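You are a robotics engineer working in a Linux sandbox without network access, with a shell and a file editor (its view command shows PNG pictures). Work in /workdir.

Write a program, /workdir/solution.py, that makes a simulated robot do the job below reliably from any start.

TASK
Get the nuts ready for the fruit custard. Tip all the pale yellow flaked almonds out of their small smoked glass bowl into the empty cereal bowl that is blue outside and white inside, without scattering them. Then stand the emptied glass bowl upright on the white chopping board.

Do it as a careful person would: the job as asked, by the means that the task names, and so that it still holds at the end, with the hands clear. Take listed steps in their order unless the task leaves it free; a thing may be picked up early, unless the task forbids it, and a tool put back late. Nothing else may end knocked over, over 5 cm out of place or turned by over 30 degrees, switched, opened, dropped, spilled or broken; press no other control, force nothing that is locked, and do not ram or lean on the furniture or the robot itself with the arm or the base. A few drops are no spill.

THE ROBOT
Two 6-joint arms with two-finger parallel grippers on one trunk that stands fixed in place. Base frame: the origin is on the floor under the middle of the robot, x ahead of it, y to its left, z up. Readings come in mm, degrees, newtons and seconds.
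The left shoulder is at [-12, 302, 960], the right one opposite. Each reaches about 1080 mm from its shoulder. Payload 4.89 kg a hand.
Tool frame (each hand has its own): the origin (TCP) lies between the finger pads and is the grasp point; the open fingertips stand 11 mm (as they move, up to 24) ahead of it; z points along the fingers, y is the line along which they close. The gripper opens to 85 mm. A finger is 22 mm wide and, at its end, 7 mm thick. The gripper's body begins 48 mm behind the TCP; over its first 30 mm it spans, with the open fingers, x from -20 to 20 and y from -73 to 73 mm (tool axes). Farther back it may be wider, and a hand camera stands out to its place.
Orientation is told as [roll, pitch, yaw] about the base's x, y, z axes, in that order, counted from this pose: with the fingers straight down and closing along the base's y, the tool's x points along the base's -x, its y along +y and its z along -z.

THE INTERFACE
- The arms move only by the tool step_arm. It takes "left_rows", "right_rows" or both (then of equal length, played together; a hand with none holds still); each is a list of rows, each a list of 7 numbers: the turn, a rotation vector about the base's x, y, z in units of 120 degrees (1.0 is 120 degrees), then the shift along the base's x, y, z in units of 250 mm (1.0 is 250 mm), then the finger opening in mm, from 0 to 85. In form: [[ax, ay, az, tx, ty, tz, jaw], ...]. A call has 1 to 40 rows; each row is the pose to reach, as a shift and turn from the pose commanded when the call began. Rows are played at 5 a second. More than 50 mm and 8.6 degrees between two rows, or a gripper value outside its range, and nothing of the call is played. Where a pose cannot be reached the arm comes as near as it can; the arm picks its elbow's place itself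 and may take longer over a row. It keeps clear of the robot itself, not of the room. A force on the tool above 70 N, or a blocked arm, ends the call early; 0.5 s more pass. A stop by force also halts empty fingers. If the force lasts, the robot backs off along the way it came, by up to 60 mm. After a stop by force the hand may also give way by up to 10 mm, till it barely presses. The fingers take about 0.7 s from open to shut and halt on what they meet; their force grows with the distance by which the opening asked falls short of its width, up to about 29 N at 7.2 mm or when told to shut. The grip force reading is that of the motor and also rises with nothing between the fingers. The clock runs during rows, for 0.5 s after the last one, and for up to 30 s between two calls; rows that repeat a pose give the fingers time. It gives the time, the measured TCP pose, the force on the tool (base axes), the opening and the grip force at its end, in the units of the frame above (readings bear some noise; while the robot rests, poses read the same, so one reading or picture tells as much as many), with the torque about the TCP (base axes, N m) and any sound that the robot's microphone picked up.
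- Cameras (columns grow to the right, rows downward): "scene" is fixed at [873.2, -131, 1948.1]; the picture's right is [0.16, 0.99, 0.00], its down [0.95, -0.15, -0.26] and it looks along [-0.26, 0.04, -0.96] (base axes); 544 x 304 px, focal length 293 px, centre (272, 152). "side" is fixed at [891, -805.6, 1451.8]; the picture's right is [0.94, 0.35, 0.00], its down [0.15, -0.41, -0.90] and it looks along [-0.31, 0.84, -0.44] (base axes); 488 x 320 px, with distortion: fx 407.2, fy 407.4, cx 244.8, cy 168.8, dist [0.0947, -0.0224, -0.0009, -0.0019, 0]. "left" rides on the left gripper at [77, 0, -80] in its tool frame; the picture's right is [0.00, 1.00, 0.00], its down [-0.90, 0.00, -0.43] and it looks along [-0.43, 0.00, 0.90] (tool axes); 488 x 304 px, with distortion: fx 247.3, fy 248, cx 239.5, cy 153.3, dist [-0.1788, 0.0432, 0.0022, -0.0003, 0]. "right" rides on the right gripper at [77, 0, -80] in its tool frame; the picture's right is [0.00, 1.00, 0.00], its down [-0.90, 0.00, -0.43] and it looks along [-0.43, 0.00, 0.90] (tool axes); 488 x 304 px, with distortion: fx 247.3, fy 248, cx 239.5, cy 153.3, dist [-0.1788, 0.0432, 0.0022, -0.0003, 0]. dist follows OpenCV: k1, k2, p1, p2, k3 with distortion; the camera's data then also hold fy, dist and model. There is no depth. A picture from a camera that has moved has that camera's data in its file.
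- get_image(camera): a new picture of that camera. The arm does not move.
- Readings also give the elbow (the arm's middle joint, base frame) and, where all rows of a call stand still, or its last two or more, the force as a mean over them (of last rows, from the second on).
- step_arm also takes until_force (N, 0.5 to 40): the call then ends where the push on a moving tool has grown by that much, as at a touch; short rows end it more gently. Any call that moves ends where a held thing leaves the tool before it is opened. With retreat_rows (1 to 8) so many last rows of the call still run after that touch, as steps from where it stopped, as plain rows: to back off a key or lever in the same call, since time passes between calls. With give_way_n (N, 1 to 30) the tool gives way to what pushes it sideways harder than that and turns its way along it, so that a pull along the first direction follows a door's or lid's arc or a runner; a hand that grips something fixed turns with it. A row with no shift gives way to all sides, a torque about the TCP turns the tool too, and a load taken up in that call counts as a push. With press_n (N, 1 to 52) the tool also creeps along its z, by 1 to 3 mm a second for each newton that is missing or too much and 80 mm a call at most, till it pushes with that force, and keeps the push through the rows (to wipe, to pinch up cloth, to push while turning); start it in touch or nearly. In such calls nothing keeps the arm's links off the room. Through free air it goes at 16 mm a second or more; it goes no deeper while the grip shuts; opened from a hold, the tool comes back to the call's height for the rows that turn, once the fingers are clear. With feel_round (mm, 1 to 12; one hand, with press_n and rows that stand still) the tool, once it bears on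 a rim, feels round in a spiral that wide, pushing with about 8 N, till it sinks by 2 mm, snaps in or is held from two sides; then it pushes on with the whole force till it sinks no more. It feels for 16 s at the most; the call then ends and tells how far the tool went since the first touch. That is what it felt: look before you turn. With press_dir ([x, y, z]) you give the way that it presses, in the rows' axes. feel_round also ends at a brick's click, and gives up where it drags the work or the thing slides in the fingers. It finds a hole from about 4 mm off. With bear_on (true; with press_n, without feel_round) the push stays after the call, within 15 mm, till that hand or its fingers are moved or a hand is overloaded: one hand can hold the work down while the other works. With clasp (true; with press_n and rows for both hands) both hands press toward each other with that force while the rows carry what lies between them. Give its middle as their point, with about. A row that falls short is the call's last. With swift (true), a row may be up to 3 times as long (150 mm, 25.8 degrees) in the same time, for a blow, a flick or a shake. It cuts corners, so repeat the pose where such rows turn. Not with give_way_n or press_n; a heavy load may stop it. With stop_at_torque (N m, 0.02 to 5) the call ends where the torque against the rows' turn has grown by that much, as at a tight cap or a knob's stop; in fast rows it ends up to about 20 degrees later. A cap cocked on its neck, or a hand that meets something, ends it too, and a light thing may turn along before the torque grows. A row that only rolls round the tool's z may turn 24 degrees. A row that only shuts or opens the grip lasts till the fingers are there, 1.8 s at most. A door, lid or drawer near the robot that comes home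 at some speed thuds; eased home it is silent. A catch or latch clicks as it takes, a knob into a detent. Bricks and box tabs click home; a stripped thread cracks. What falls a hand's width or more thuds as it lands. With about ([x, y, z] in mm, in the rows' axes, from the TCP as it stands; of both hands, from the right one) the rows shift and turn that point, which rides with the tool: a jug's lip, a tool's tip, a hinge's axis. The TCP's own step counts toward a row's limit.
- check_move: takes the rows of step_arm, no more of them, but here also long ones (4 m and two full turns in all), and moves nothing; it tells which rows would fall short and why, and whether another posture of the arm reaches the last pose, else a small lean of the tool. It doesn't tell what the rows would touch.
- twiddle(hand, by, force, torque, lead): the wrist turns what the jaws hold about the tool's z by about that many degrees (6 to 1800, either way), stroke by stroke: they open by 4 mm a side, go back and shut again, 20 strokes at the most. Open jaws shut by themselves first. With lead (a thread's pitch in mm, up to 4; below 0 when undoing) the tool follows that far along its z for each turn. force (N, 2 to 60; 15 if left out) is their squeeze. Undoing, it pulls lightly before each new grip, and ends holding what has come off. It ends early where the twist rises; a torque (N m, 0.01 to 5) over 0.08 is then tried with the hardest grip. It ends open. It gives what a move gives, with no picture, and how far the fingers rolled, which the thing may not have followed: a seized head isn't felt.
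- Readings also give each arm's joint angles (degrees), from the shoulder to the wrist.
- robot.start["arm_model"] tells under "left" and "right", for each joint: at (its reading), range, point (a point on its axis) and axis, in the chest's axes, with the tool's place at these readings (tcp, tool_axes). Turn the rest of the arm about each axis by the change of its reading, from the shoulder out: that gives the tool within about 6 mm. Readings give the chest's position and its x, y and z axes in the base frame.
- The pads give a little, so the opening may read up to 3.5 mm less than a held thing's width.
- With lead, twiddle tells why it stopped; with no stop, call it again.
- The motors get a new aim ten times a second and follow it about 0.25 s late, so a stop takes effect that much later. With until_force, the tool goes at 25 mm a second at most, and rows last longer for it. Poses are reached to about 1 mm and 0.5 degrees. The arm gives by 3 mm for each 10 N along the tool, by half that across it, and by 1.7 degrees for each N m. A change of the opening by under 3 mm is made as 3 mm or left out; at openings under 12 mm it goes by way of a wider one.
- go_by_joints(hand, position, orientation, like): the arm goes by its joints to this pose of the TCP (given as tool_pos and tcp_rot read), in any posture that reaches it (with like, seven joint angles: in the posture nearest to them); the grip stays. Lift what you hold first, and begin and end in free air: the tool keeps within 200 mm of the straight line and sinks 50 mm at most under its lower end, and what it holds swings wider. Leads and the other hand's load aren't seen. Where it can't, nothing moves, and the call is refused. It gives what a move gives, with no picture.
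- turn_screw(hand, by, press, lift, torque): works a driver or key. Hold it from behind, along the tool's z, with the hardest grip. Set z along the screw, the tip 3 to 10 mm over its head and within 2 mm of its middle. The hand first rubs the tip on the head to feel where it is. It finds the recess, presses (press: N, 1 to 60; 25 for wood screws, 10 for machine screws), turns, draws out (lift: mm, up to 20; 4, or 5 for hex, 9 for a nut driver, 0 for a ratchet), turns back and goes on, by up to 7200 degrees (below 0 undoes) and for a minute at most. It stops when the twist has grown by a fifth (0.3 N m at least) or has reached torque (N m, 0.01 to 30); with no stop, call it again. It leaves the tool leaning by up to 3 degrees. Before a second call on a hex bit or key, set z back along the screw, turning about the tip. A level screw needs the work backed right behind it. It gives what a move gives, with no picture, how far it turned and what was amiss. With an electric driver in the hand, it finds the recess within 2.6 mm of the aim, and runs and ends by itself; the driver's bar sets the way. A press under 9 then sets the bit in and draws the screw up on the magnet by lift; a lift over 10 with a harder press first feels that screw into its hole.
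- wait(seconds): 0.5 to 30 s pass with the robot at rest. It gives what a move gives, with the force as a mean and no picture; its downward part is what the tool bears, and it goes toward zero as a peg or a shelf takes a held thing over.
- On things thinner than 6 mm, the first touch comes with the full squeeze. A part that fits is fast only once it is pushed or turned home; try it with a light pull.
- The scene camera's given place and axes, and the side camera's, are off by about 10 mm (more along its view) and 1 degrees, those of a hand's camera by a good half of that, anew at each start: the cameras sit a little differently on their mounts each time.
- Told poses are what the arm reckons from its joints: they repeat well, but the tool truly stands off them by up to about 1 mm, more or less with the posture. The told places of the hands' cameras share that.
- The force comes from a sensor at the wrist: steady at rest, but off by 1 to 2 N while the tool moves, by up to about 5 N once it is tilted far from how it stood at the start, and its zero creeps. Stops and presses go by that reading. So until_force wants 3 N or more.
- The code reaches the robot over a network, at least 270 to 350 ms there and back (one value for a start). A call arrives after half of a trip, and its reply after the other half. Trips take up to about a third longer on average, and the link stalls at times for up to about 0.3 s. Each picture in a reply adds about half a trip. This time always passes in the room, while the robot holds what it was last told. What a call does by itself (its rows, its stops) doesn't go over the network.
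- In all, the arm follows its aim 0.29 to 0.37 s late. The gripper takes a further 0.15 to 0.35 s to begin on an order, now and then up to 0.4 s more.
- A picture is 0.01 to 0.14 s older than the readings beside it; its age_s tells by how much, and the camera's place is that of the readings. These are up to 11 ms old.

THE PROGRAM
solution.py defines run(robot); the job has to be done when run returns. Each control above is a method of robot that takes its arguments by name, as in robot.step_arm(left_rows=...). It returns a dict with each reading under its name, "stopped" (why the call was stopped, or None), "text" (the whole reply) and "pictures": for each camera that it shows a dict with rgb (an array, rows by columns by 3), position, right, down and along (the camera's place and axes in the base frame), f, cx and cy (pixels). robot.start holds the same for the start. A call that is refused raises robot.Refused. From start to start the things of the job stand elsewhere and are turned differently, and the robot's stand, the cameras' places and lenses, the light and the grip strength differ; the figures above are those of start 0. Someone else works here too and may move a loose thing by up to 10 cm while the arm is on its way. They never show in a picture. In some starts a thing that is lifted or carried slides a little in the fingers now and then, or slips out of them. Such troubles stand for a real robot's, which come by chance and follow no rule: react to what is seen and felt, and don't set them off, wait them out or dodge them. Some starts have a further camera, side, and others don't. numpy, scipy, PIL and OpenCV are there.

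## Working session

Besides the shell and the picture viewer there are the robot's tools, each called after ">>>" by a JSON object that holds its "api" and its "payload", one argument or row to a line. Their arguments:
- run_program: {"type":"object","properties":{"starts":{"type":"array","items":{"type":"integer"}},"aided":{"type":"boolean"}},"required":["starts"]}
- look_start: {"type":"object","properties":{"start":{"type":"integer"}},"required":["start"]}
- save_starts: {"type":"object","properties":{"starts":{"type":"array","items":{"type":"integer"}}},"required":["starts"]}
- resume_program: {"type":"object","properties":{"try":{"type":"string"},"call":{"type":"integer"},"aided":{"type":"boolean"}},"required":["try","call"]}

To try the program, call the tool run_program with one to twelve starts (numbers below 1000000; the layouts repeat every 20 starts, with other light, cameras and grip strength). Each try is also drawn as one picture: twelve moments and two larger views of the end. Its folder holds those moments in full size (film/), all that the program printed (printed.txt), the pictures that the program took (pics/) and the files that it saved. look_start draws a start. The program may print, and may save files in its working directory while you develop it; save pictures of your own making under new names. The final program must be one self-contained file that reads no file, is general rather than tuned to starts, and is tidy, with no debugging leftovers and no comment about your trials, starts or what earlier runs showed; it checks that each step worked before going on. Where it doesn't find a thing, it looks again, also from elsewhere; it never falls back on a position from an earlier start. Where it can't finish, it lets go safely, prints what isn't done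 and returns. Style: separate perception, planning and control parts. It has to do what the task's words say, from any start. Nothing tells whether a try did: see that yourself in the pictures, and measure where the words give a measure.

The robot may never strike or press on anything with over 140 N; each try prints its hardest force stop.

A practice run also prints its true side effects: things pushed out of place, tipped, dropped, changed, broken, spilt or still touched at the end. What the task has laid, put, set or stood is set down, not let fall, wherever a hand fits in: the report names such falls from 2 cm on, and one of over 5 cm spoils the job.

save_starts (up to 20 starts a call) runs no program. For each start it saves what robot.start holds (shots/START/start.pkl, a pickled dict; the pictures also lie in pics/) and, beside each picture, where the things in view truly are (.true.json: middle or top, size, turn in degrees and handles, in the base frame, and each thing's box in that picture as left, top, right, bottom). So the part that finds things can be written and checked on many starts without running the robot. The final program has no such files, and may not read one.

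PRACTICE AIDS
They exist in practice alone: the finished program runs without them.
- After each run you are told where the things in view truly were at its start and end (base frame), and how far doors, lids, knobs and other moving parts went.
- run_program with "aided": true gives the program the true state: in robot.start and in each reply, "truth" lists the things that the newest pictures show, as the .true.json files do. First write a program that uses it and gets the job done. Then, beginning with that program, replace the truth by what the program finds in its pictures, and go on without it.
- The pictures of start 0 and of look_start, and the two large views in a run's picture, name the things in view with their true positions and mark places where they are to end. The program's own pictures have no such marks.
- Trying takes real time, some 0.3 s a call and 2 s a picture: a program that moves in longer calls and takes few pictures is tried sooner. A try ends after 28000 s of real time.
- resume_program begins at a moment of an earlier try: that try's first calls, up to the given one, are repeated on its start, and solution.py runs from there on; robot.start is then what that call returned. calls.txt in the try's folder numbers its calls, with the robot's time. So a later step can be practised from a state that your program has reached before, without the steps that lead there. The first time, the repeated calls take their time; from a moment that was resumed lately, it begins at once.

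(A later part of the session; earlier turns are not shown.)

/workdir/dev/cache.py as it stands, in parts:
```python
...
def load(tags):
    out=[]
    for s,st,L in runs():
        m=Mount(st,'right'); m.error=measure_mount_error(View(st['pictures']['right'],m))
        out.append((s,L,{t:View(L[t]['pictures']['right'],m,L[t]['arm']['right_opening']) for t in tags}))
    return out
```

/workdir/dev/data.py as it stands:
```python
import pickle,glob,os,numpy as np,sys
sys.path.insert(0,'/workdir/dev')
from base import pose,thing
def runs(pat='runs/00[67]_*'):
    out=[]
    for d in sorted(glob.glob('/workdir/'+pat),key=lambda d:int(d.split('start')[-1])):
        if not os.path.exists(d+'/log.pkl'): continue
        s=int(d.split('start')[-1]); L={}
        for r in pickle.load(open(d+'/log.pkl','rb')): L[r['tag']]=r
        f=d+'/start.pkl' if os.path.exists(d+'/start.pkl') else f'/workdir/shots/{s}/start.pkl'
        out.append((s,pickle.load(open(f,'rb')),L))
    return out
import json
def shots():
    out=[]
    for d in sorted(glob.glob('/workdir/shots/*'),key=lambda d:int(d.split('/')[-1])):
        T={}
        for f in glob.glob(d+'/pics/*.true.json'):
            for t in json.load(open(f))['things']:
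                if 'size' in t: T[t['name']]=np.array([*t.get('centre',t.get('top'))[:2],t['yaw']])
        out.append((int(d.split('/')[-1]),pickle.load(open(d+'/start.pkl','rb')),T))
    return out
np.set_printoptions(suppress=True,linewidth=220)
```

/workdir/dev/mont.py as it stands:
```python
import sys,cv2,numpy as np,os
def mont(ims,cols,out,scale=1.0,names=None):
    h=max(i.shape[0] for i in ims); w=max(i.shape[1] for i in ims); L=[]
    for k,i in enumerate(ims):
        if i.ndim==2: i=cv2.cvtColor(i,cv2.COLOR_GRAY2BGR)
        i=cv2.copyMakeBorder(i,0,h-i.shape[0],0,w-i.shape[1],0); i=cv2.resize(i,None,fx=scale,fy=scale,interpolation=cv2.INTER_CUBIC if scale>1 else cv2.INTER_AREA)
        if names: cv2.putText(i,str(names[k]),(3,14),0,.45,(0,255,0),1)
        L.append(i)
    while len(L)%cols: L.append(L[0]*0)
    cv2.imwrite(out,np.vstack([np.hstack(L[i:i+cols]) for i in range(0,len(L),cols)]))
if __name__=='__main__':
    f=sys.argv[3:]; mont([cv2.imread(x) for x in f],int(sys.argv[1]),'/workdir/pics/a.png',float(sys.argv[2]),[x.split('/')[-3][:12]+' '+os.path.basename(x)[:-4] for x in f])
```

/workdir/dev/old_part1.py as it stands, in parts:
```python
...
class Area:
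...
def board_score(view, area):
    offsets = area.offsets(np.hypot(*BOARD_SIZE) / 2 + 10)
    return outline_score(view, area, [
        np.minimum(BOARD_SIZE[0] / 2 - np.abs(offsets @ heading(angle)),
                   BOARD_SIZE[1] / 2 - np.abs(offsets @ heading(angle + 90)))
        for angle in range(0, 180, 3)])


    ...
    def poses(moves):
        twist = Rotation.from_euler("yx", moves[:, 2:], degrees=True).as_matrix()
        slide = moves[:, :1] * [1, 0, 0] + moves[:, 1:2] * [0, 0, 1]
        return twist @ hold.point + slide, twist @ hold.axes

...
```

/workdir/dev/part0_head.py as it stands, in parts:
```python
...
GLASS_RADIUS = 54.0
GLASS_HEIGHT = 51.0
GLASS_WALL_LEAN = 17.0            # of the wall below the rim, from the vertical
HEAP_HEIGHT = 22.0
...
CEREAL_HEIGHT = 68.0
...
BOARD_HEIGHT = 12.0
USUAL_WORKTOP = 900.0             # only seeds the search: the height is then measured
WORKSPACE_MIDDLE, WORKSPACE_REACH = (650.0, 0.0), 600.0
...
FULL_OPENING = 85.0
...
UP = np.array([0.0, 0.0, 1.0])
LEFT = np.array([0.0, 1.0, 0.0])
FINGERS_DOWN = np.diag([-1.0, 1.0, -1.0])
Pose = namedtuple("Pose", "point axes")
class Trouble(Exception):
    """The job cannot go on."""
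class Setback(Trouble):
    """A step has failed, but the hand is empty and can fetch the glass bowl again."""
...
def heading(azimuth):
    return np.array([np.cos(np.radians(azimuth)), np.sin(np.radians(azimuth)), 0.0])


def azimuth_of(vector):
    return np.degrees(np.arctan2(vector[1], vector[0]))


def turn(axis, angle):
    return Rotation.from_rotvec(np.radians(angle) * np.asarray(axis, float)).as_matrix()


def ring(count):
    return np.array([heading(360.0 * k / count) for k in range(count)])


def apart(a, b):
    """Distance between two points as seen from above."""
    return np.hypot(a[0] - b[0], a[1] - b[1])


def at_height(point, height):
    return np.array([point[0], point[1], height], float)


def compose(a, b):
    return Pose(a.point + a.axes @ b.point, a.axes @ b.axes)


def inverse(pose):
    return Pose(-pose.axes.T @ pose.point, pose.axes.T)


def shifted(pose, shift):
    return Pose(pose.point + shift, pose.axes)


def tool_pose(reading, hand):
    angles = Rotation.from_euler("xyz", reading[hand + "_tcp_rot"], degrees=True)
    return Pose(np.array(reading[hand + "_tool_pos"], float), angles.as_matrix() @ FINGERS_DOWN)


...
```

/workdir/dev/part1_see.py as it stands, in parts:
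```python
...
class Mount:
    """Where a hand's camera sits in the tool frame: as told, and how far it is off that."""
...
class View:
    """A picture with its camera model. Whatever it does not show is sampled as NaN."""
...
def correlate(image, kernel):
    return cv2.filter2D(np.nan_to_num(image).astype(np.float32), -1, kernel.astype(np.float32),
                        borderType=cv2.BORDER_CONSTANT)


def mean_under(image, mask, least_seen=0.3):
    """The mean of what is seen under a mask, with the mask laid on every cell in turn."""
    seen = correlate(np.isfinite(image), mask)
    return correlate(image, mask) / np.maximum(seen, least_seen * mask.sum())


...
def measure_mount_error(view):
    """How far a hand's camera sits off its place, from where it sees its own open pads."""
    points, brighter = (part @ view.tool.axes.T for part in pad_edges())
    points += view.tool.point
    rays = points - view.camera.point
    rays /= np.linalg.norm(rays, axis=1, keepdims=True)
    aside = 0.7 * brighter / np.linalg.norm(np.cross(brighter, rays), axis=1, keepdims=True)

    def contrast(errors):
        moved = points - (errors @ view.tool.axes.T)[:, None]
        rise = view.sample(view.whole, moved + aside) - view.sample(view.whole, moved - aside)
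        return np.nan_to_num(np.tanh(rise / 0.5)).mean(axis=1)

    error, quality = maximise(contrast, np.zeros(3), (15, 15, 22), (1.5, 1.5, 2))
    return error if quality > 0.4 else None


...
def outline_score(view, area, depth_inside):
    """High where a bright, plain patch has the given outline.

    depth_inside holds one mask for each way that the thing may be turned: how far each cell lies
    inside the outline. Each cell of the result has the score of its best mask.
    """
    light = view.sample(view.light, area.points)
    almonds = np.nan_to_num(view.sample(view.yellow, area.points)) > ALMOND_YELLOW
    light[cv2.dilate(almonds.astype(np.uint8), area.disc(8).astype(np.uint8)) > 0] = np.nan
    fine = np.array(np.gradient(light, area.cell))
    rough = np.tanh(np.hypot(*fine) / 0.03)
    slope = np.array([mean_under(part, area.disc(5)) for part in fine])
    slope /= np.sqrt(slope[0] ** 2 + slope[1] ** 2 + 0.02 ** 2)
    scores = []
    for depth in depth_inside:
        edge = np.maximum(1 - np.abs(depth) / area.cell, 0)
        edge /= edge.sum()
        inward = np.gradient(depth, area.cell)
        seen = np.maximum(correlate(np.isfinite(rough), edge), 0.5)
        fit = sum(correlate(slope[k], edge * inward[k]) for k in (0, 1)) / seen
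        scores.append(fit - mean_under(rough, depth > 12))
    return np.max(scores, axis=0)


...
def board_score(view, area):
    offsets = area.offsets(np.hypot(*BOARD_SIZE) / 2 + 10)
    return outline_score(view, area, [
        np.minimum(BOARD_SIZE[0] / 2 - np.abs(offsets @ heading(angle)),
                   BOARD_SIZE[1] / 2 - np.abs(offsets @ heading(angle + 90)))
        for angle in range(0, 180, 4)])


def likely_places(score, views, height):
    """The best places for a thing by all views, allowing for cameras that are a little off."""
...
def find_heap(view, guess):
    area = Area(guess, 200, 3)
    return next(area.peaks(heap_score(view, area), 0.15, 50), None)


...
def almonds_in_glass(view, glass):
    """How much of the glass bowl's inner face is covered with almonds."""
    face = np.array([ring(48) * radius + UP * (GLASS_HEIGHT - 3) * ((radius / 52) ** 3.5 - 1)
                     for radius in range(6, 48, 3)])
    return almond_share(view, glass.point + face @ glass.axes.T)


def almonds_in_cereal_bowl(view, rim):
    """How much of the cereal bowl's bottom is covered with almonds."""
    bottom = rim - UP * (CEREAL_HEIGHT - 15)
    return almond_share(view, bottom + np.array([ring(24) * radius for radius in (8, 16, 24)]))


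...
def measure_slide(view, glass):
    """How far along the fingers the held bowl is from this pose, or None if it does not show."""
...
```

```bash
cd /workdir && python3 - <<'E'
s=open('dev/part1_see.py').read()
old=s[s.index("    fine = np.array(np.gradient(light, area.cell))"):s.index("    scores = []")]
s=s.replace(old,'''    slope = np.array(np.gradient(light, area.cell))
    steepness = np.hypot(*slope)
    slope /= np.hypot(steepness, 0.02)
    rough = np.tanh((steepness / 0.04) ** 2)
''')
s=s.replace("np.maximum(correlate(np.isfinite(rough), edge), 0.5)","np.maximum(correlate(np.isfinite(rough), edge), 0.8)")
s=s.replace("fit - mean_under(rough, depth > 12)","fit - 0.6 * mean_under(rough, depth > 12)")
s=s.replace("for angle in range(0, 180, 4)])","for angle in range(0, 180, 3)])")
open('dev/part1_see.py','w').write(s)
E
cat > dev/part2_plan.py <<'E'
# ---------------------------------------------------------------------------------- planning

# A pose of the glass bowl has its origin in the middle of the rim, z out of the opening, and x
# from the pinched wall to the pouring lip. GRIP is the tool in that frame: the fingers lean as
# the wall does and stop short of the almonds, with the camera to the right.
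GRIP = Pose(np.array([-52.0, 0.0, -3.0]),
            turn(LEFT, -GLASS_WALL_LEAN) @ turn(UP, 90) @ FINGERS_DOWN)
FAR_STANDOFF, NEAR_STANDOFF = 130.0, 45.0
CARRY_HEIGHT = CEREAL_HEIGHT + GLASS_HEIGHT + 25   # of the glass bowl's rim over the worktop
SET_DOWN_GAP = 30.0
SAFE_TILT, FULL_TILT = 40.0, 124.0                 # no almond falls yet; none stays behind
WATCH_POINT = np.array([430.0, 470.0, 1250.0])     # for the left hand, out of the right arm's way


def standing(rim, azimuth):
    return Pose(rim, turn(UP, azimuth))


def pouring(cereal_rim, azimuth, tilt):
    """The glass bowl tipped over the cereal bowl, always clear of that bowl's rim.

    The lip sinks as the tilt grows, and draws back, since the almonds slide out forwards.
    """
    axes = turn(UP, azimuth) @ turn(LEFT, tilt)
    lip = (cereal_rim + heading(azimuth) * np.interp(tilt, (0, 60, 120), (10, -10, -25))
           + UP * np.interp(tilt, (0, 30, 70, 120), (76, 57, 16, 11)))
    return Pose(lip - axes[:, 0] * GLASS_RADIUS, axes)


def tipping(cereal_rim, azimuth, first, last, step):
    count = int(np.ceil(abs(last - first) / step))
    return [pouring(cereal_rim, azimuth, tilt) for tilt in np.linspace(first, last, count + 1)]


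def tool_at(glass, back=0.0):
    """The tool at its grip on the glass bowl, or drawn back from there along the fingers."""
    tool = compose(glass, GRIP)
    return shifted(tool, -back * tool.axes[:, 2])


def glass_at(tool, slide=0.0):
    return compose(shifted(tool, slide * tool.axes[:, 2]), inverse(GRIP))


def looking_at(target, azimuth, distance, aside=0.0):
    """The tool, turned as for the grip, where its camera has the target in full view."""
    axes = turn(UP, azimuth) @ GRIP.axes
    return Pose(target - axes @ [-distance / 3, aside, distance], axes)


def watching(target):
    """The left hand at its waiting place, with its camera turned to the target."""
    way = target - WATCH_POINT
    lean = np.degrees(np.arctan2(apart(target, WATCH_POINT), -way[2])) - 22
    return Pose(WATCH_POINT, turn(UP, azimuth_of(way)) @ turn(LEFT, -lean) @ FINGERS_DOWN)


def in_steps(start, path, stride, swing):
    """The path cut into even steps of at most stride mm and swing degrees."""
    steps = []
    for goal in path:
        shift = goal.point - start.point
        spin = Rotation.from_matrix(goal.axes @ start.axes.T).as_rotvec()
        size = max(np.linalg.norm(shift) / stride, np.degrees(np.linalg.norm(spin)) / swing)
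        for share in np.linspace(0, 1, int(np.ceil(size - 1e-3)) + 1)[1:]:
            steps.append(Pose(start.point + share * shift,
                              Rotation.from_rotvec(share * spin).as_matrix() @ start.axes))
        start = goal
    return steps


class Chain:
    """An arm's joints, to tell beforehand which paths it can follow in one posture."""

    def __init__(self, start, hand):
        model = start["arm_model"][hand]
        chest, origin = np.array(start["chest axes"]), np.array(start["chest position"])
        self.real = np.any(model["axis"], axis=1)
        self.rest = np.array(model["at"])[self.real]
        self.limits = np.array(model["range"])[self.real]
        self.pivots = np.array(model["point"])[self.real] @ chest + origin
        self.axes = np.array(model["axis"])[self.real] @ chest
        self.tool = Pose(model["tcp"] @ chest + origin, (model["tool_axes"] @ chest).T)

    def bearing(self, point):
        return azimuth_of(point - self.pivots[0])

    def _place(self, angles):
        """The tool's pose at these joint angles, with each joint's pivot and axis."""
        link, pivots, axes = Pose(np.zeros(3), np.eye(3)), [], []
        for pivot, axis, angle in zip(self.pivots, self.axes, angles - self.rest):
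            pivots.append(link.point + link.axes @ pivot)
            axes.append(link.axes @ axis)
            rotation = turn(axis, angle)
            link = compose(link, Pose(pivot - rotation @ pivot, rotation))
        return compose(link, self.tool), np.array(pivots), np.array(axes)

    def _solve(self, goal, angles):
        """Nearby joint angles for the goal, well off the limits and a straight wrist, or None."""
        for _ in range(20):
            tool, pivots, axes = self._place(angles)
            spin = Rotation.from_matrix(goal.axes @ tool.axes.T).as_rotvec()
            error = np.concatenate([goal.point - tool.point, 200 * spin])
            if np.linalg.norm(error) < 1:
                inside = np.all((angles > self.limits[:, 0] + 3) & (angles < self.limits[:, 1] - 3))
                return angles if inside and abs(axes[3] @ axes[5]) < 0.95 else None
            jacobian = np.hstack([np.cross(axes, tool.point - pivots), 200 * axes])
            step = np.degrees(np.linalg.solve(jacobian @ jacobian.T + 10 * np.eye(6), jacobian @ error))
            angles = angles + step * min(1, 20 / np.abs(step).max())
        return None

    def can_follow(self, readings, path):
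        angles = np.array(readings)[self.real]
        for goal in in_steps(self._place(angles)[0], path, 100, 20):
            angles = self._solve(goal, angles)
            if angles is None:
                return False
        return True


E
cat > dev/part3_control.py <<'E'
# ----------------------------------------------------------------------------------- control

ASTRIDE_OPENING = 24.0            # lets the fingers pass down either side of the wall
WALL_OPENINGS = (2.0, 9.0)        # what the jaws read with the wall between them
LONGEST_SLIDE = 18.0              # beyond it too little of the wall is held to tip the bowl
TOUCH_FORCE = 4.5
FEW_ALMONDS = 0.006               # as a share of the glass bowl's face: about one flake
ATTEMPTS = 5


class Arm:
    """Moves one arm along paths of tool poses and takes pictures with its camera."""

    def __init__(self, robot, hand):
        self.robot, self.hand = robot, hand
        self.reading = robot.start
        self.aim = self.pose
        self.jaw = FULL_OPENING
        self.chain = Chain(robot.start, hand)
        self.mount = Mount(robot.start, hand)

    @property
    def pose(self):
        return tool_pose(self.reading, self.hand)

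    @property
    def opening(self):
        return self.reading[self.hand + "_opening"]

    def view(self, picture):
        if not self.mount.error.any() and self.opening > FULL_OPENING - 2:
            self.mount.error = measure_mount_error(View(picture, self.mount))
        return View(picture, self.mount, self.opening)

    def look(self):
        return self.view(self.robot.get_image(camera=self.hand)["pictures"][self.hand])

    def choose_azimuth(self, place, offsets, path_for):
        """The first of the azimuths, counted from the place's bearing, whose path can be followed."""
        joints = self.reading[self.hand + "_joint angles"]
        azimuths = self.chain.bearing(place) + np.array(offsets)
        return next((a for a in azimuths if self.chain.can_follow(joints, path_for(a))), None)

    def play(self, path, stride=40, swing=7, rest=1, **options):
        """Play the path. Returns why the arm stopped short of its end, or None."""
        steps = in_steps(self.aim, path, stride, swing) + [path[-1]] * rest
        for first in range(0, len(steps), 40):
            batch = steps[first:first + 40]
            rows = [self._row(pose) for pose in batch]
            self.reading = self.robot.step_arm(**{self.hand + "_rows": rows}, **options)
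            self.aim = batch[-1]
            if self.reading["stopped"] or np.linalg.norm(self.pose.point - self.aim.point) > 12:
                self.aim = self.pose
                return self.reading["stopped"] or "the pose is out of reach"
        return None

    def _row(self, pose):
        spin = Rotation.from_matrix(pose.axes @ self.aim.axes.T).as_rotvec()
        shift = pose.point - self.aim.point
        return np.concatenate([np.degrees(spin) / 120, shift / 250, [self.jaw]]).tolist()

    def move(self, *path, **pace):
        stopped = self.play(path, **pace)
        if stopped:
            raise Trouble(f"the {self.hand} arm stopped: {stopped}")

    def feel(self, goal):
        """Go slowly towards the goal. Returns whether something was touched on the way."""
        return self.play([goal], stride=5, until_force=TOUCH_FORCE) is not None

    def set_jaw(self, opening):
        self.jaw = opening
        self.play([self.aim], rest=4)


class Job:
    """The steps of the job, and what is known of its things."""

    def __init__(self, robot):
        self.robot = robot
        self.left, self.right = Arm(robot, "left"), Arm(robot, "right")
        pictures = robot.start["pictures"]
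        self.fixed_cameras = [name for name in pictures if name not in ("left", "right")]
        self.overviews = [View(pictures[name]) for name in self.fixed_cameras]
        self.overviews += [arm.view(pictures[arm.hand]) for arm in (self.left, self.right)]
        self.worktop, self.worktop_measured = USUAL_WORKTOP, False
        self.glass = self.cereal = self.board = None     # middles of the rims and of the board's top
        self.last_stand = None                           # the glass bowl's pose when it was taken
        self.slide = self.slide_at_grip = 0.0
        self.holding = self.tipped = self.emptied = self.on_board = self.almonds_arrived = False

    def do(self):
        self.find_board()
        self.find_cereal_bowl()
        for _ in range(ATTEMPTS):
            try:
                self.pick_up()
                if not self.emptied:
                    self.pour()
                self.stand_on_board()
            except Setback as setback:
                print(f"Trying again: {setback}.")
                self.draw_back()
            if self.emptied and self.on_board:
                break
        self.check_cereal_bowl()

    def undone(self):
        return [step for step, done in (
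            ("the glass bowl is not emptied", self.emptied),
            ("the almonds were not seen in the cereal bowl", self.almonds_arrived),
            ("the glass bowl does not stand on the board", self.on_board)) if not done]

    # Finding the things.

    def level(self, place, height):
        return at_height(place, self.worktop + height)

    def guesses(self, last, score, height):
        """Where a thing was last, then what the overviews suggest, then what new ones suggest."""
        if last is not None:
            yield self.level(last, height)
        yield from likely_places(score, self.overviews, self.worktop + height)
        self.overviews = list(self.look_round())
        yield from likely_places(score, self.overviews, self.worktop + height)

    def look_round(self):
        middle = self.level(WORKSPACE_MIDDLE, 0)
        for shift in ((0, 150, 0), (200, -100, 0), (0, -350, 0)):
            view = self.look_down_on(middle + shift, 400)
            if view is not None:
                yield view
        yield self.left.look()
        for name in self.fixed_cameras:
            yield View(self.robot.get_image(camera=name)["pictures"][name])

    def look_down_on(self, target, distance, aside=0.0):
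        """A picture of the target from the right hand, or None if the hand cannot get there."""
        def path_for(azimuth):
            goal = looking_at(target, azimuth, distance, aside)
            height = max(goal.point[2], self.right.aim.point[2])
            return [Pose(at_height(self.right.aim.point, height), self.right.aim.axes),
                    Pose(at_height(goal.point, height), goal.axes), goal]

        azimuth = self.right.choose_azimuth(target, (0, -20, 20), path_for)
        if azimuth is None:
            return None
        self.right.move(*path_for(azimuth))
        return self.right.look()

    @staticmethod
    def search(name, inspect, guesses):
        for guess in guesses:
            place = inspect(guess)
            if place is not None:
                return place
        raise Trouble(f"the {name} was not found")

    def find_board(self):
        def inspect(guess):
            if self.board is None or apart(guess, self.board) > 1:
                self.left.move(watching(guess))
            return find_board(self.left.look(), guess)

        self.board = self.search("chopping board", inspect,
                                 self.guesses(self.board, board_score, BOARD_HEIGHT))

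    def find_cereal_bowl(self):
        def inspect(guess):
            view = self.look_down_on(guess, 280, aside=70)
            return view and find_cereal_bowl(view, guess)

        self.cereal = self.search("cereal bowl", inspect,
                                  self.guesses(self.cereal, cereal_score, CEREAL_HEIGHT))

    def find_glass_bowl(self):
        def inspect_rim(guess):
            view = self.look_down_on(guess, FAR_STANDOFF + 20, aside=-40)
            return view and find_glass_bowl(view, guess)

        def inspect_heap(guess):
            view = self.look_down_on(guess, 310)
            heap = view and find_heap(view, guess)
            return None if heap is None else inspect_rim(self.level(heap, GLASS_HEIGHT))

        if self.tipped:
            self.glass = self.search("glass bowl", inspect_rim,
                                     [self.glass, *(self.glass + 90 * ring(4))])
        else:
            self.glass = self.search("bowl of almonds", inspect_heap,
                                     self.guesses(self.glass, heap_score, HEAP_HEIGHT))
        if not self.worktop_measured:
            self.worktop, self.worktop_measured = self.glass[2] - GLASS_HEIGHT, True

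    # Taking, carrying and leaving the glass bowl.

    def close_in(self):
        """Bring the fingers just over the wall, following the bowl till it is seen to stay put."""
        self.right.jaw = ASTRIDE_OPENING
        standoff = NEAR_STANDOFF
        for _ in range(6):
            azimuth = self.right.choose_azimuth(self.glass, (-5, 10, -20, 25), lambda a: [
                tool_at(standing(self.glass, a), back) for back in (standoff, 0)])
            if azimuth is None:
                raise Trouble("the glass bowl is out of reach")
            if standoff > NEAR_STANDOFF:
                self.draw_back()
            self.right.move(tool_at(standing(self.glass, azimuth), standoff), stride=30)
            rim = find_glass_bowl(self.right.look(), self.glass)
            if rim is None:
                raise Setback("the glass bowl is no longer where it stood")
            shift, self.glass = apart(rim, self.glass), rim
            if standoff == NEAR_STANDOFF and shift < 6:
                return standing(rim, azimuth)
            standoff = NEAR_STANDOFF if shift < 25 else FAR_STANDOFF
        raise Setback("the glass bowl does not stay put")

    def pick_up(self):
        self.find_glass_bowl()
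        self.last_stand = self.close_in()
        self.right.move(tool_at(self.last_stand, NEAR_STANDOFF - 8))
        if self.right.feel(tool_at(self.last_stand)):
            raise Setback("the fingers met something on the way down")
        self.right.set_jaw(0)
        self.slide = 0.0
        self.slide_at_grip = measure_slide(self.right.look(), glass_at(self.right.pose))
        if self.slide_at_grip is None or not self.wall_is_held():
            raise Setback("the fingers did not close on the wall")
        self.holding, self.on_board = True, False
        self.carry([shifted(self.last_stand, UP * 15)], stride=8, rest=0)
        self.carry([self.raised(self.last_stand)], stride=20, rest=0)

    def raised(self, glass):
        return Pose(self.level(glass.point, CARRY_HEIGHT), glass.axes)

    def held_glass(self):
        return glass_at(self.right.pose, self.slide)

    def wall_is_held(self):
        return WALL_OPENINGS[0] < self.right.opening < WALL_OPENINGS[1]

    def check_grip(self):
        if not self.wall_is_held():
            self.holding = False
            self.glass = self.level(self.held_glass().point, GLASS_HEIGHT)
            raise Setback("the glass bowl slipped out of the fingers")

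    def carry(self, path, stride=30, swing=6, rest=1):
        """Take the held bowl along a path of its own poses."""
        stopped = self.right.play([tool_at(glass, self.slide) for glass in path], stride, swing, rest)
        self.check_grip()
        if stopped:
            raise Trouble(f"the right arm stopped: {stopped}")

    def look_at_hold(self):
        """A picture from the holding hand, which also tells how far the bowl has slid."""
        view = self.right.look()
        slide = measure_slide(view, glass_at(view.tool))
        if slide is not None:
            self.slide = max(slide - self.slide_at_grip, 0.0)
        return view

    def set_down(self, glass):
        """Lower the held bowl from just over this pose till it stands, let go and draw back."""
        for _ in range(2):
            touched = self.right.feel(tool_at(shifted(glass, -UP * 20), self.slide))
            self.check_grip()
            if touched and self.held_glass().point[2] < glass.point[2] + 8:
                break
        if not touched:
            raise Trouble("nothing bears the glass bowl where it is to stand")
        self.glass = at_height(self.held_glass().point, glass.point[2])
        self.right.set_jaw(ASTRIDE_OPENING + 6)
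        self.holding = False
        self.draw_back()

    def put_back(self):
        """Stand the held bowl where it was taken, a little to the side that the hand found free."""
        glass = shifted(self.last_stand, -10 * self.last_stand.axes[:, 0])
        held = self.held_glass()
        upright = self.raised(standing(held.point, azimuth_of(held.axes[:, 1]) - 90))
        self.carry([upright, self.raised(glass), shifted(glass, UP * SET_DOWN_GAP)])
        self.set_down(glass)

    def draw_back(self):
        """Open the fingers and lift them clear, first along their own line."""
        if self.right.jaw < ASTRIDE_OPENING:
            self.right.set_jaw(ASTRIDE_OPENING)
        tool = self.right.aim
        clear = shifted(tool, -NEAR_STANDOFF * tool.axes[:, 2])
        height = max(clear.point[2], self.worktop + GLASS_HEIGHT + FAR_STANDOFF)
        self.right.move(clear, shifted(clear, -tool.axes[:, 2] * 0 + UP * (height - clear.point[2])), stride=20)

    # The two steps of the job.

    def tip_part_way(self):
        """Tip the glass bowl part way over the cereal bowl. Returns the azimuth, once sure of the aim."""
        for _ in range(4):
            rim = self.level(self.cereal, CEREAL_HEIGHT)
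            azimuth = self.right.choose_azimuth(rim, (-80, -70, -90, -60, -100, -50), lambda a: [
                tool_at(glass) for glass in tipping(rim, a, 0, FULL_TILT, 20)])
            if azimuth is None:
                raise Trouble("the arm cannot tip the glass bowl over the cereal bowl")
            self.carry(tipping(rim, azimuth, 0, SAFE_TILT, 5))
            seen = find_cereal_bowl(self.look_at_hold(), rim)
            if seen is not None and apart(seen, rim) < 12 and self.slide < LONGEST_SLIDE:
                self.cereal = seen
                return azimuth
            self.carry(tipping(rim, azimuth, SAFE_TILT, 0, 5), rest=0)
            if self.slide >= LONGEST_SLIDE:
                self.put_back()
                raise Setback("the glass bowl has slid too far in the fingers")
            if seen is None:
                self.find_cereal_bowl()
            else:
                self.cereal = seen
        raise Trouble("the cereal bowl does not stay put")

    def pour(self):
        azimuth = self.tip_part_way()

        def tilts(first, last, step):
            return tipping(self.cereal, azimuth, first, last, step)

        self.tipped = True
        self.carry(tilts(SAFE_TILT, 70, 3) + tilts(70, FULL_TILT, 2), rest=2)
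        for _ in range(3):
            self.emptied = almonds_in_glass(self.look_at_hold(), self.held_glass()) < FEW_ALMONDS
            if self.emptied:
                break
            self.carry(2 * (tilts(FULL_TILT, 100, 6) + tilts(100, FULL_TILT, 6)), swing=8, rest=2)
        self.carry(tilts(FULL_TILT, 0, 7.5), stride=45, swing=8, rest=0)

    def stand_on_board(self):
        for _ in range(4):
            rim = self.level(self.board, BOARD_HEIGHT + GLASS_HEIGHT)
            azimuth = self.right.choose_azimuth(rim, (-30, -15, 0, -45, 15), lambda a: [
                tool_at(self.raised(standing(rim, a))), tool_at(standing(rim, a))])
            if azimuth is None:
                raise Trouble("the chopping board is out of reach")
            glass = standing(rim, azimuth)
            self.carry([self.raised(self.held_glass()), self.raised(glass),
                        shifted(glass, UP * SET_DOWN_GAP)], stride=35)
            self.look_at_hold()
            self.find_board()
            if apart(self.board, rim) < 25 and apart(self.held_glass().point, rim) < 25:
                break
        else:
            raise Trouble("the chopping board does not stay put")
        self.set_down(glass)
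        view = self.right.look()
        rim = find_glass_bowl(view, self.glass)
        if rim is None:
            raise Setback("the glass bowl was not seen standing upright")
        self.glass = rim
        self.find_board()
        self.on_board = apart(rim, self.board) < 60
        self.emptied = almonds_in_glass(view, standing(rim, 0)) < FEW_ALMONDS

    def check_cereal_bowl(self):
        self.find_cereal_bowl()
        self.almonds_arrived = almonds_in_cereal_bowl(self.right.look(), self.cereal) > 0.3

    def give_up(self):
        """Leave the glass bowl standing, if it is still held, and take the hand away."""
        try:
            if self.holding:
                self.put_back()
            else:
                self.draw_back()
        except (Trouble, self.robot.Refused) as trouble:
            print(f"Could not clear the hand: {trouble}.")


def run(robot):
    job = Job(robot)
    try:
        job.do()
    except (Trouble, robot.Refused) as trouble:
        print(f"Stopped: {trouble}.")
        job.give_up()
    undone = job.undone()
    print("Not done: " + "; ".join(undone) + "." if undone else
          "Done: the almonds are in the cereal bowl and the glass bowl stands on the board.")
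E
python3 - <<'E'
s=open('/workdir/dev/part1_see.py').read()
s=s.replace("return error if quality > 0.4 else None","return error if quality > 0.4 else np.zeros(3)")
open('/workdir/dev/part1_see.py','w').write(s)
E
cat > dev/trace.py <<'E'


# ---- dev tracing
import time as _time
def _log(*a): print(*a,file=open('log.txt','a'))
def _f(x):
    if isinstance(x,Pose): return 'P'+_f(x.point)
    if isinstance(x,np.ndarray): return str(np.round(x,1))
    if isinstance(x,float): return '%.3f'%x
    if isinstance(x,(list,tuple)): return '['+' '.join(_f(y) for y in x)+']'
    return str(x)[:100]
def _wrap(f):
    def g(*a,**k):
        t=_time.process_time(); r=f(*a,**k); _log('   ',f.__name__,_f(r),'cpu %.1f'%(_time.process_time()-t)); return r
    return g
for _n in 'find_heap find_board find_cereal_bowl find_glass_bowl measure_slide almonds_in_glass almonds_in_cereal_bowl measure_mount_error'.split(): globals()[_n]=_wrap(globals()[_n])
_cf=circle_fits
def circle_fits(*a):
    r=_cf(*a); _log('      fits',*('%.2f'%q for p,q in r)); return r
_bs=board_score
def board_score(v,a):
    r=_bs(v,a); i=np.unravel_index(r.argmax(),r.shape); d=np.linalg.norm(a.points-a.points[i],axis=2); _log('      board %.2f/%.2f'%(r.max(),r[d>40].max())); return r
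Arm.choose_azimuth=_wrap(Arm.choose_azimuth)
_play=Arm.play
def play(s,*a,**k):
    r=_play(s,*a,**k); R=s.reading; h=s.hand
    _log(h,'t',R['t'],R[h+'_tool_pos'],'open',R[h+'_opening'],'F',R[h+'_ft_force'],'q',np.round(R[h+'_joint angles']).astype(int).tolist(),(r or '')[:150]); return r
Arm.play=play
E
cat > dev/build.sh <<'E'
#!/bin/bash
cd /workdir; cat dev/part0_head.py > solution.py; echo >> solution.py; cat dev/part1_see.py dev/part2_plan.py dev/part3_control.py >> solution.py
for x in "$@"; do cat dev/$x.py >> solution.py; done
python3 -c "import ast;ast.parse(open('/workdir/solution.py').read())" && wc -l solution.py
E
chmod +x dev/build.sh; dev/build.sh trace
cat > dev/t12.py <<'E'
from data import *; from lib import *; import time
st=pickle.load(open('/workdir/shots/2/start.pkl','rb')); C=Chain(st,'right')
print(C.limits, np.linalg.norm(C.axes,axis=1), C.pivots[0])
q=st['right_joint angles']; print(C._place(np.array(q)[C.real])[0], tool_pose(st,'right'))
for g in ([939,-158,951],[839,-58,951],[939,-58,951],[1000,-100,951]):
    g=np.array(g,float); b=C.bearing(g)
    t=time.time()
    print(g,b,[C.can_follow(q,[looking_at(g-UP*29,b+o,310)]) for o in (0,-20,20)],[C.can_follow(q,[looking_at(g,b+o,150,-40)]) for o in (0,-20,20)],[C.can_follow(q,[tool_at(standing(g,b+o),45),tool_at(standing(g,b+o))]) for o in (-5,10,-20,25)],time.time()-t, looking_at(g-UP*29,b,310).point)
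for c in [(457,-213),(641,-316),(494,-102),(585,-387),(400,-300),(600,-480),(700,-200)]:
    c=np.array([*c,968.]); b=C.bearing(c); t=time.time()
    print(c,round(b),[C.can_follow(q,[tool_at(standing(np.array([880,-100,1040.]),15))]+[tool_at(G) for G in tipping(c,b+o,0,FULL_TILT,20)]) for o in (-100,-90,-80,-70,-60,-50)],time.time()-t)
E
cd dev && python3 t12.py
```

```text
917 solution.py
[[-170.  170.]
 [ -95.  112.]
 [   2.  164.]
 [ -66.  273.]
 [-170.  170.]
 [-175.  175.]] [1.         1.00001286 1.00001286 1.00001286 1.00001288 1.00000002] [  60.016 -420.012  960.   ]
Pose(point=array([ 329.83255547, -203.84420023, 1306.71609196]), axes=array([[-1.00000004,  0.00017453, -0.00003213],
       [ 0.00017453,  1.00000002,  0.00004779],
       [ 0.00003214,  0.00004774, -1.00000002]])) Pose(point=array([ 329.9, -204. , 1306.6]), axes=array([[-1.,  0.,  0.],
       [ 0.,  1.,  0.],
       [ 0.,  0., -1.]]))
[ 939. -158.  951.] 16.59853265757678 [True, True, False] [True, True, True] [True, True, True, True] 0.07966756820678711 [ 881.66014664 -282.91862805 1218.45447435]
[839. -58. 951.] 24.925390156518716 [True, True, True] [True, True, True] [True, True, True, True] 0.047980308532714844 [ 800.35534172 -189.90569663 1218.45447435]
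[939. -58. 951.] 22.384449411220103 [False, True, False] [True, True, True] [True, True, True, True] 0.07143092155456543 [ 894.5455294  -188.06276354 1218.45447435]
[1000. -100.  951.] 18.800838162159316 [False, False, False] [True, True, False] [True, True, True, True] 0.10663771629333496 [ 947.50287482 -227.02981644 1218.45447435]
[ 457. -213.  968.] 28 [True, True, True, True, True, True] 0.0819706916809082
[ 641. -316.  968.] 10 [True, True, True, True, True, False] 0.09928011894226074
[ 494. -102.  968.] 36 [True, True, True, True, True, True] 0.13942384719848633
[ 585. -387.  968.] 4 [True, True, True, True, True, True] 0.14078617095947266
[ 400. -300.  968.] 19 [True, True, True, True, True, True] 0.14578700065612793
[ 600. -480.  968.] -6 [True, True, True, True, True, True] 0.1344444751739502
[ 700. -200.  968.] 19 [True, True, True, False, False, False] 0.12057304382324219
```

```bash
cd /workdir && python3 - <<'E'
p='dev/part3_control.py'; s=open(p).read()
s=s.replace("self.right.move(clear, shifted(clear, -tool.axes[:, 2] * 0 + UP * (height - clear.point[2])), stride=20)","self.right.move(clear, Pose(at_height(clear.point, height), tool.axes), stride=20)")
s=s.replace("""            if self.board is None or apart(guess, self.board) > 1:
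                self.left.move(watching(guess))
""","""            if self.watched is None or apart(guess, self.watched) > 100:
                self.left.move(watching(guess))
                self.watched = guess
""")
s=s.replace("""        self.last_stand = None ""","""        self.watched = None                              # what the left camera is turned to
        self.last_stand = None """)
s=s.replace("self.look_down_on(guess, 280, aside=70)","self.look_down_on(guess, 250, aside=70)")
s=s.replace("self.look_down_on(guess, 310)","self.look_down_on(guess, 340, aside=-100)")
s=s.replace("self.look_down_on(middle + shift, 400)","self.look_down_on(middle + shift, 400, aside=-100)")
s=s.replace("def look_down_on(self, target, distance, aside=0.0):","def look_down_on(self, target, distance, aside):")
open(p,'w').write(s)
E
dev/build.sh trace
```

```text
919 solution.py
```

>>> {"api": "run_program", "payload": {
  "starts": [40,43]
}}

```text
start 40: the program ran to its end; ended at 83 s after 32 calls; force stops 0; side effects: none; picture: runs/010_start40/film.png
truly, at the start (base frame, mm): smoked glass bowl middle [939.0, -108.0, 926.0], turned -90.0 degrees; cereal bowl middle [573.0, -250.0, 934.0], turned 153.0 degrees; chopping board top [587.0, 99.0, 912.0], turned -79.0 degrees; chopping board middle [587.0, 99.0, 906.0], turned -79.0 degrees
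truly, at the end (base frame, mm): smoked glass bowl middle [930.0, -112.0, 926.0], turned -96.0 degrees; cereal bowl middle [573.0, -250.0, 934.0], turned 153.0 degrees; chopping board top [587.0, 99.0, 912.0], turned -79.0 degrees; saffron box lid middle [947.0, -199.0, 930.0], turned -92.0 degrees; saffron box middle [946.0, -198.0, 925.0], turned -92.0 degrees; grape middle [979.0, -162.0, 927.0], turned -90.0 degrees; grape middle [985.0, -184.0, 933.0], turned -90.0 degrees; grape middle [996.0, -151.0, 929.0], turned -90.0 degrees; grape middle [1009.0, -202.0, 958.0], turned -90.0 degrees; teaspoon middle [818.0, -15.0, 907.0], turned -10.0 degrees; grape middle [981.0, -181.0, 914.0], turned -90.0 degrees; grape middle [1008.0, -184.0, 933.0], turned -90.0 degrees; grape middle [1017.0, -161.0, 935.0], turned -90.0 degrees; grape middle [975.0, -215.0, 914.0], turned -90.0 degrees; grape middle [1012.0, -224.0, 953.0], turned -90.0 degrees; apple middle [980.0, -252.0, 944.0], turned -90.0 degrees
Stopped: the cereal bowl does not stay put.
Not done: the glass bowl is not emptied; the almonds were not seen in the cereal bowl; the glass bowl does not stand on the board.

start 43: the program ran to its end; ended at 78 s after 32 calls; force stops 0; side effects: none; picture: runs/010_start43/film.png
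truly, at the start (base frame, mm): smoked glass bowl middle [889.0, -108.0, 926.0], turned -90.0 degrees; cereal bowl middle [575.0, -307.0, 934.0], turned 137.0 degrees; chopping board top [540.0, 35.0, 912.0], turned -78.0 degrees; chopping board middle [540.0, 35.0, 906.0], turned -78.0 degrees
truly, at the end (base frame, mm): smoked glass bowl middle [540.0, 31.0, 938.0], turned -97.0 degrees; cereal bowl middle [575.0, -307.0, 934.0], turned 137.0 degrees; chopping board top [540.0, 35.0, 912.0], turned -78.0 degrees; spoon middle [732.0, -365.0, 909.0], turned 85.0 degrees; fluted glass bowl middle [859.0, -343.0, 928.0], turned -90.0 degrees; fluted glass bowl middle [900.0, -475.0, 928.0], turned -83.0 degrees
truly, parts that move: top counter drawer slides from 0 (shut) to 475 (open) mm: 0 at the start, 0 to 0 on the way, 0 at the end; kitchen scale tare button slides from 0 (shut) to 2 (open) mm: -0 at the start, -0 to -0 on the way, -0 at the end
Done: the almonds are in the cereal bowl and the glass bowl stands on the board.
```

```bash
cd /workdir && cat runs/010_start40/log.txt; echo; cat runs/010_start43/log.txt
```

```text
    measure_mount_error [-3.9 -5.6  8.5] cpu 0.2
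    measure_mount_error [-0.9  4.3  6. ] cpu 0.2
      board 0.89/0.47
      board 0.74/0.43
      board 0.88/0.48
      board 0.80/0.52
left t 8.8 [429.8, 470.7, 1250.1] open 85.2 F [-0.2, -1.9, -0.3] q [-48, -18, 0, 90, 59, 64, -118] 
      board 0.90/0.50
    find_board [585. 107. 912.] cpu 0.8
    choose_azimuth 18.438 cpu 0.0
right t 15.0 [590.4, -331.0, 1227.4] open 85.2 F [1.6, 1.9, 0.2] q [-8, -5, 0, 88, 98, 82, -116] 
      fits 0.15 0.15 0.13 0.07 0.04
    find_cereal_bowl [ 444.5 -184.2  968. ] cpu 0.4
    choose_azimuth 19.028 cpu 0.0
right t 19.1 [782.8, -291.2, 1217.9] open 85.2 F [1.1, 1.4, 0.3] q [-2, 24, 0, 56, 95, 84, -110] 
    find_heap [ 933. -105.  922.] cpu 0.1
    choose_azimuth 19.843 cpu 0.0
right t 22.5 [872.8, -180.4, 1083.2] open 85.2 F [1.2, 0.8, 0.3] q [6, 41, 0, 48, 106, 86, -103] 
      fits 0.45 0.08 0.07 0.07 0.07
    almonds_in_glass 0.713 cpu 0.0
    find_glass_bowl [ 939.2 -108.2  951.8] cpu 0.3
    choose_azimuth 14.525 cpu 0.0
right t 25.4 [876.1, -124.6, 991.4] open 24.3 F [0.7, 0.4, 0.1] q [11, 46, 0, 54, 116, 89, -94] 
      fits 0.46 0.12 0.11 0.06 0.07
    almonds_in_glass 0.732 cpu 0.0
    find_glass_bowl [ 938.5 -108.5  951.4] cpu 0.4
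right t 27.7 [877.4, -124.7, 983.9] open 24.3 F [0.6, 1.1, -0.2] q [11, 46, 0, 54, 117, 89, -94] 
right t 30.5 [887.8, -121.8, 948.2] open 24.3 F [1.7, 1.3, -0.2] q [11, 49, 0, 54, 120, 89, -94] 
right t 32.9 [887.7, -121.8, 948.3] open 4.8 F [1.2, 1.3, 0.3] q [11, 49, 0, 54, 120, 89, -93] 
    measure_slide -0.125 cpu 0.0
right t 34.9 [887.6, -122.0, 963.0] open 4.8 F [1.2, 1.4, -2.5] q [11, 48, 0, 53, 118, 89, -93] 
right t 36.7 [887.6, -122.2, 1041.8] open 4.8 F [1.1, 1.1, -2.5] q [11, 47, 0, 44, 108, 89, -93] 
    choose_azimuth -48.479 cpu 0.0
right t 42.9 [387.3, -119.5, 1081.6] open 4.5 F [0.4, -0.5, -3.5] q [13, -7, 0, 106, 87, 70, -30] 
    measure_slide 5.750 cpu 0.0
      fits 0.18 0.14 0.10 0.13 0.08
    find_cereal_bowl [338.5 -89.2 968.8] cpu 0.5
right t 46.9 [379.5, -111.3, 1048.0] open 4.5 F [1.3, -0.1, -1.0] q [36, -6, 0, 112, 108, 107, -6] 
    choose_azimuth -30.088 cpu 0.0
right t 50.7 [265.5, -47.6, 1086.8] open 4.5 F [0.1, -1.6, -3.1] q [31, -10, 0, 107, 86, 70, -31] 
    measure_slide 6.125 cpu 0.0
      fits 0.27 0.22 0.17 0.16 0.16
    find_cereal_bowl [282.2 -25.  968.8] cpu 0.6
right t 54.7 [253.3, -40.4, 1047.9] open 4.5 F [1.2, 0.5, -1.2] q [54, -9, 0, 114, 107, 107, -6] 
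    choose_azimuth -19.354 cpu 0.0
right t 58.1 [203.1, 2.4, 1087.7] open 3.9 F [0.1, -1.4, -3.0] q [42, -7, 0, 105, 86, 70, -30] 
    measure_slide 13.750 cpu 0.0
      fits 0.16 0.12 0.11 0.11 0.10
    find_cereal_bowl [334.  -92.8 968.8] cpu 0.4
right t 62.0 [187.3, 7.9, 1055.4] open 3.9 F [0.8, 1.2, -0.6] q [65, -6, 0, 111, 106, 107, -6] 
    choose_azimuth -29.928 cpu 0.0
right t 65.4 [263.9, -52.5, 1094.4] open 3.6 F [0.5, -1.7, -3.3] q [30, -11, 0, 107, 84, 70, -32] 
    measure_slide 16.125 cpu 0.0
      fits 0.25 0.17 0.15 0.18 0.16
    find_cereal_bowl [280.8 -28.5 968.8] cpu 0.4
right t 69.2 [246.4, -42.6, 1057.6] open 3.6 F [1.7, 1.2, -0.7] q [55, -10, 0, 113, 105, 107, -5] 
right t 75.6 [873.1, -125.8, 993.6] open 3.6 F [1.8, 1.6, -1.4] q [11, 45, 0, 55, 117, 89, -94] 
right t 78.0 [873.5, -125.9, 968.0] open 3.6 F [0.7, 1.1, -1.0] q [11, 46, 0, 57, 120, 89, -94] stopped in row 8 (right hand): the force on the tool changed by as much as was asked; the commanded pose now lies on the row's line, as far along as t
right t 80.2 [873.4, -125.9, 968.2] open 30.0 F [0.9, 1.4, -0.5] q [11, 46, 0, 57, 120, 89, -94] 
right t 82.8 [860.7, -129.2, 1082.0] open 30.0 F [0.9, 0.9, 0.2] q [11, 42, 0, 48, 106, 89, -94] 

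    measure_mount_error [-3.4  3.2  4.2] cpu 0.2
    measure_mount_error [-4.3 -4.1  4.2] cpu 0.2
      board 0.91/0.46
      board 0.79/0.41
      board 0.87/0.52
      board 0.82/0.42
left t 9.3 [430.0, 470.0, 1249.8] open 85.3 F [1.2, -0.2, -0.3] q [-48, -15, 0, 88, 54, 64, -128] 
      board 0.89/0.49
    find_board [539.  30. 912.] cpu 0.8
    choose_azimuth 11.636 cpu 0.0
right t 15.3 [580.7, -397.7, 1227.8] open 85.3 F [0.3, 0.6, 0.2] q [-16, -7, 0, 90, 98, 82, -117] 
      fits 0.31 0.02 0.02 0.02 0.01
    find_cereal_bowl [ 574.5 -309.5  968. ] cpu 0.5
    choose_azimuth 19.168 cpu 0.0
right t 19.4 [732.7, -305.6, 1217.8] open 85.3 F [0.1, 0.1, 0.6] q [-4, 15, 0, 67, 98, 84, -112] 
    find_heap [ 889. -111.  922.] cpu 0.0
    choose_azimuth 20.445 cpu 0.0
right t 22.6 [829.6, -186.2, 1082.3] open 85.3 F [0.1, -0.3, 0.5] q [6, 33, 0, 61, 111, 86, -104] 
      fits 0.46 0.10 0.09 0.08 0.06
    almonds_in_glass 0.515 cpu 0.0
    find_glass_bowl [ 888.5 -109.8  950.2] cpu 0.3
    choose_azimuth 15.532 cpu 0.0
right t 25.4 [825.5, -127.0, 989.9] open 23.5 F [0.0, 0.5, 0.2] q [11, 38, 0, 67, 122, 89, -94] 
      fits 0.42 0.09 0.13 0.10 0.06
    almonds_in_glass 0.530 cpu 0.0
    find_glass_bowl [ 888.  -109.5  950.2] cpu 0.4
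right t 27.6 [827.1, -126.4, 982.7] open 23.5 F [0.0, -0.6, 0.9] q [11, 39, 0, 67, 123, 89, -94] 
right t 30.3 [837.7, -123.5, 947.0] open 23.5 F [-1.0, 0.4, 0.9] q [11, 42, 0, 67, 126, 89, -94] 
right t 32.6 [837.7, -123.5, 947.4] open 4.4 F [-0.4, 0.4, 1.8] q [11, 42, 0, 67, 126, 89, -94] 
    measure_slide 1.500 cpu 0.0
right t 34.4 [837.2, -123.7, 961.9] open 4.4 F [0.3, -0.3, -0.9] q [11, 41, 0, 66, 124, 89, -94] 
right t 36.1 [837.4, -123.7, 1039.7] open 4.4 F [0.3, 0.1, -1.5] q [11, 39, 0, 59, 114, 89, -94] 
    choose_azimuth -67.876 cpu 0.0
right t 41.8 [542.0, -229.6, 1080.0] open 4.4 F [-0.5, -0.5, -1.0] q [-4, 3, 0, 96, 89, 69, -28] 
    measure_slide 0.500 cpu 0.0
      fits 0.30 0.15 0.12 0.06 0.05
    find_cereal_bowl [ 575.  -307.2  967.2] cpu 0.5
right t 51.7 [586.6, -336.4, 1067.4] open 4.4 F [-0.9, -2.6, 0.4] q [-24, 45, 0, 71, 3, 49, -105] 
    measure_slide 3.250 cpu 0.0
    almonds_in_glass 0.000 cpu 0.0
right t 56.7 [538.5, -218.0, 1042.5] open 4.0 F [0.1, 0.3, -1.4] q [16, 4, 0, 103, 109, 107, -6] 
    choose_azimuth 13.218 cpu 0.0
right t 61.2 [487.5, 18.5, 990.4] open 4.0 F [0.2, -0.5, -0.6] q [36, 13, 0, 105, 133, 96, -68] 
    measure_slide 15.125 cpu 0.0
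      board 0.77/0.52
    find_board [539.   30.  911.2] cpu 0.8
right t 65.2 [486.2, 17.8, 970.0] open 4.0 F [0.0, 0.0, -0.9] q [36, 14, 0, 106, 136, 96, -68] stopped in row 6 (right hand): the force on the tool changed by as much as was asked; the commanded pose now lies on the row's line, as far along as t
right t 67.5 [486.2, 17.8, 970.1] open 30.0 F [-0.3, -0.1, 0.3] q [36, 14, 0, 106, 136, 96, -68] 
right t 70.0 [472.9, 14.5, 1080.2] open 30.0 F [-0.3, -0.3, 0.3] q [36, 7, 0, 98, 120, 96, -68] 
      fits 0.62 0.06 0.05 0.04 0.04
    almonds_in_glass 0.000 cpu 0.0
    find_glass_bowl [539.9  29.7 962.2] cpu 0.3
      board 0.76/0.47
    find_board [539.   30.  911.2] cpu 0.7
    almonds_in_glass 0.000 cpu 0.0
    choose_azimuth 12.351 cpu 0.0
right t 76.2 [586.4, -390.3, 1227.2] open 30.0 F [-0.1, 0.0, 0.6] q [-15, -7, 0, 89, 98, 82, -117] 
      fits 0.32 0.06 0.04 0.04 0.05
    find_cereal_bowl [ 574.8 -308.8  967.2] cpu 0.5
    almonds_in_cereal_bowl 0.917 cpu 0.0
```

```bash
cd /workdir && ls runs/010_start40/pics/*.png && python3 dev/mont.py 3 1.2 $(ls runs/010_start40/pics/*_right.png | head -9)
```

```text
runs/010_start40/pics/000_left.png
runs/010_start40/pics/000_right.png
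runs/010_start40/pics/000_scene.png
runs/010_start40/pics/000_side.png
runs/010_start40/pics/003_left.png
runs/010_start40/pics/006_right.png
runs/010_start40/pics/008_right.png
runs/010_start40/pics/011_right.png
runs/010_start40/pics/013_right.png
runs/010_start40/pics/019_right.png
runs/010_start40/pics/024_right.png
runs/010_start40/pics/028_right.png
runs/010_start40/pics/032_right.png
runs/010_start40/pics/036_right.png
```

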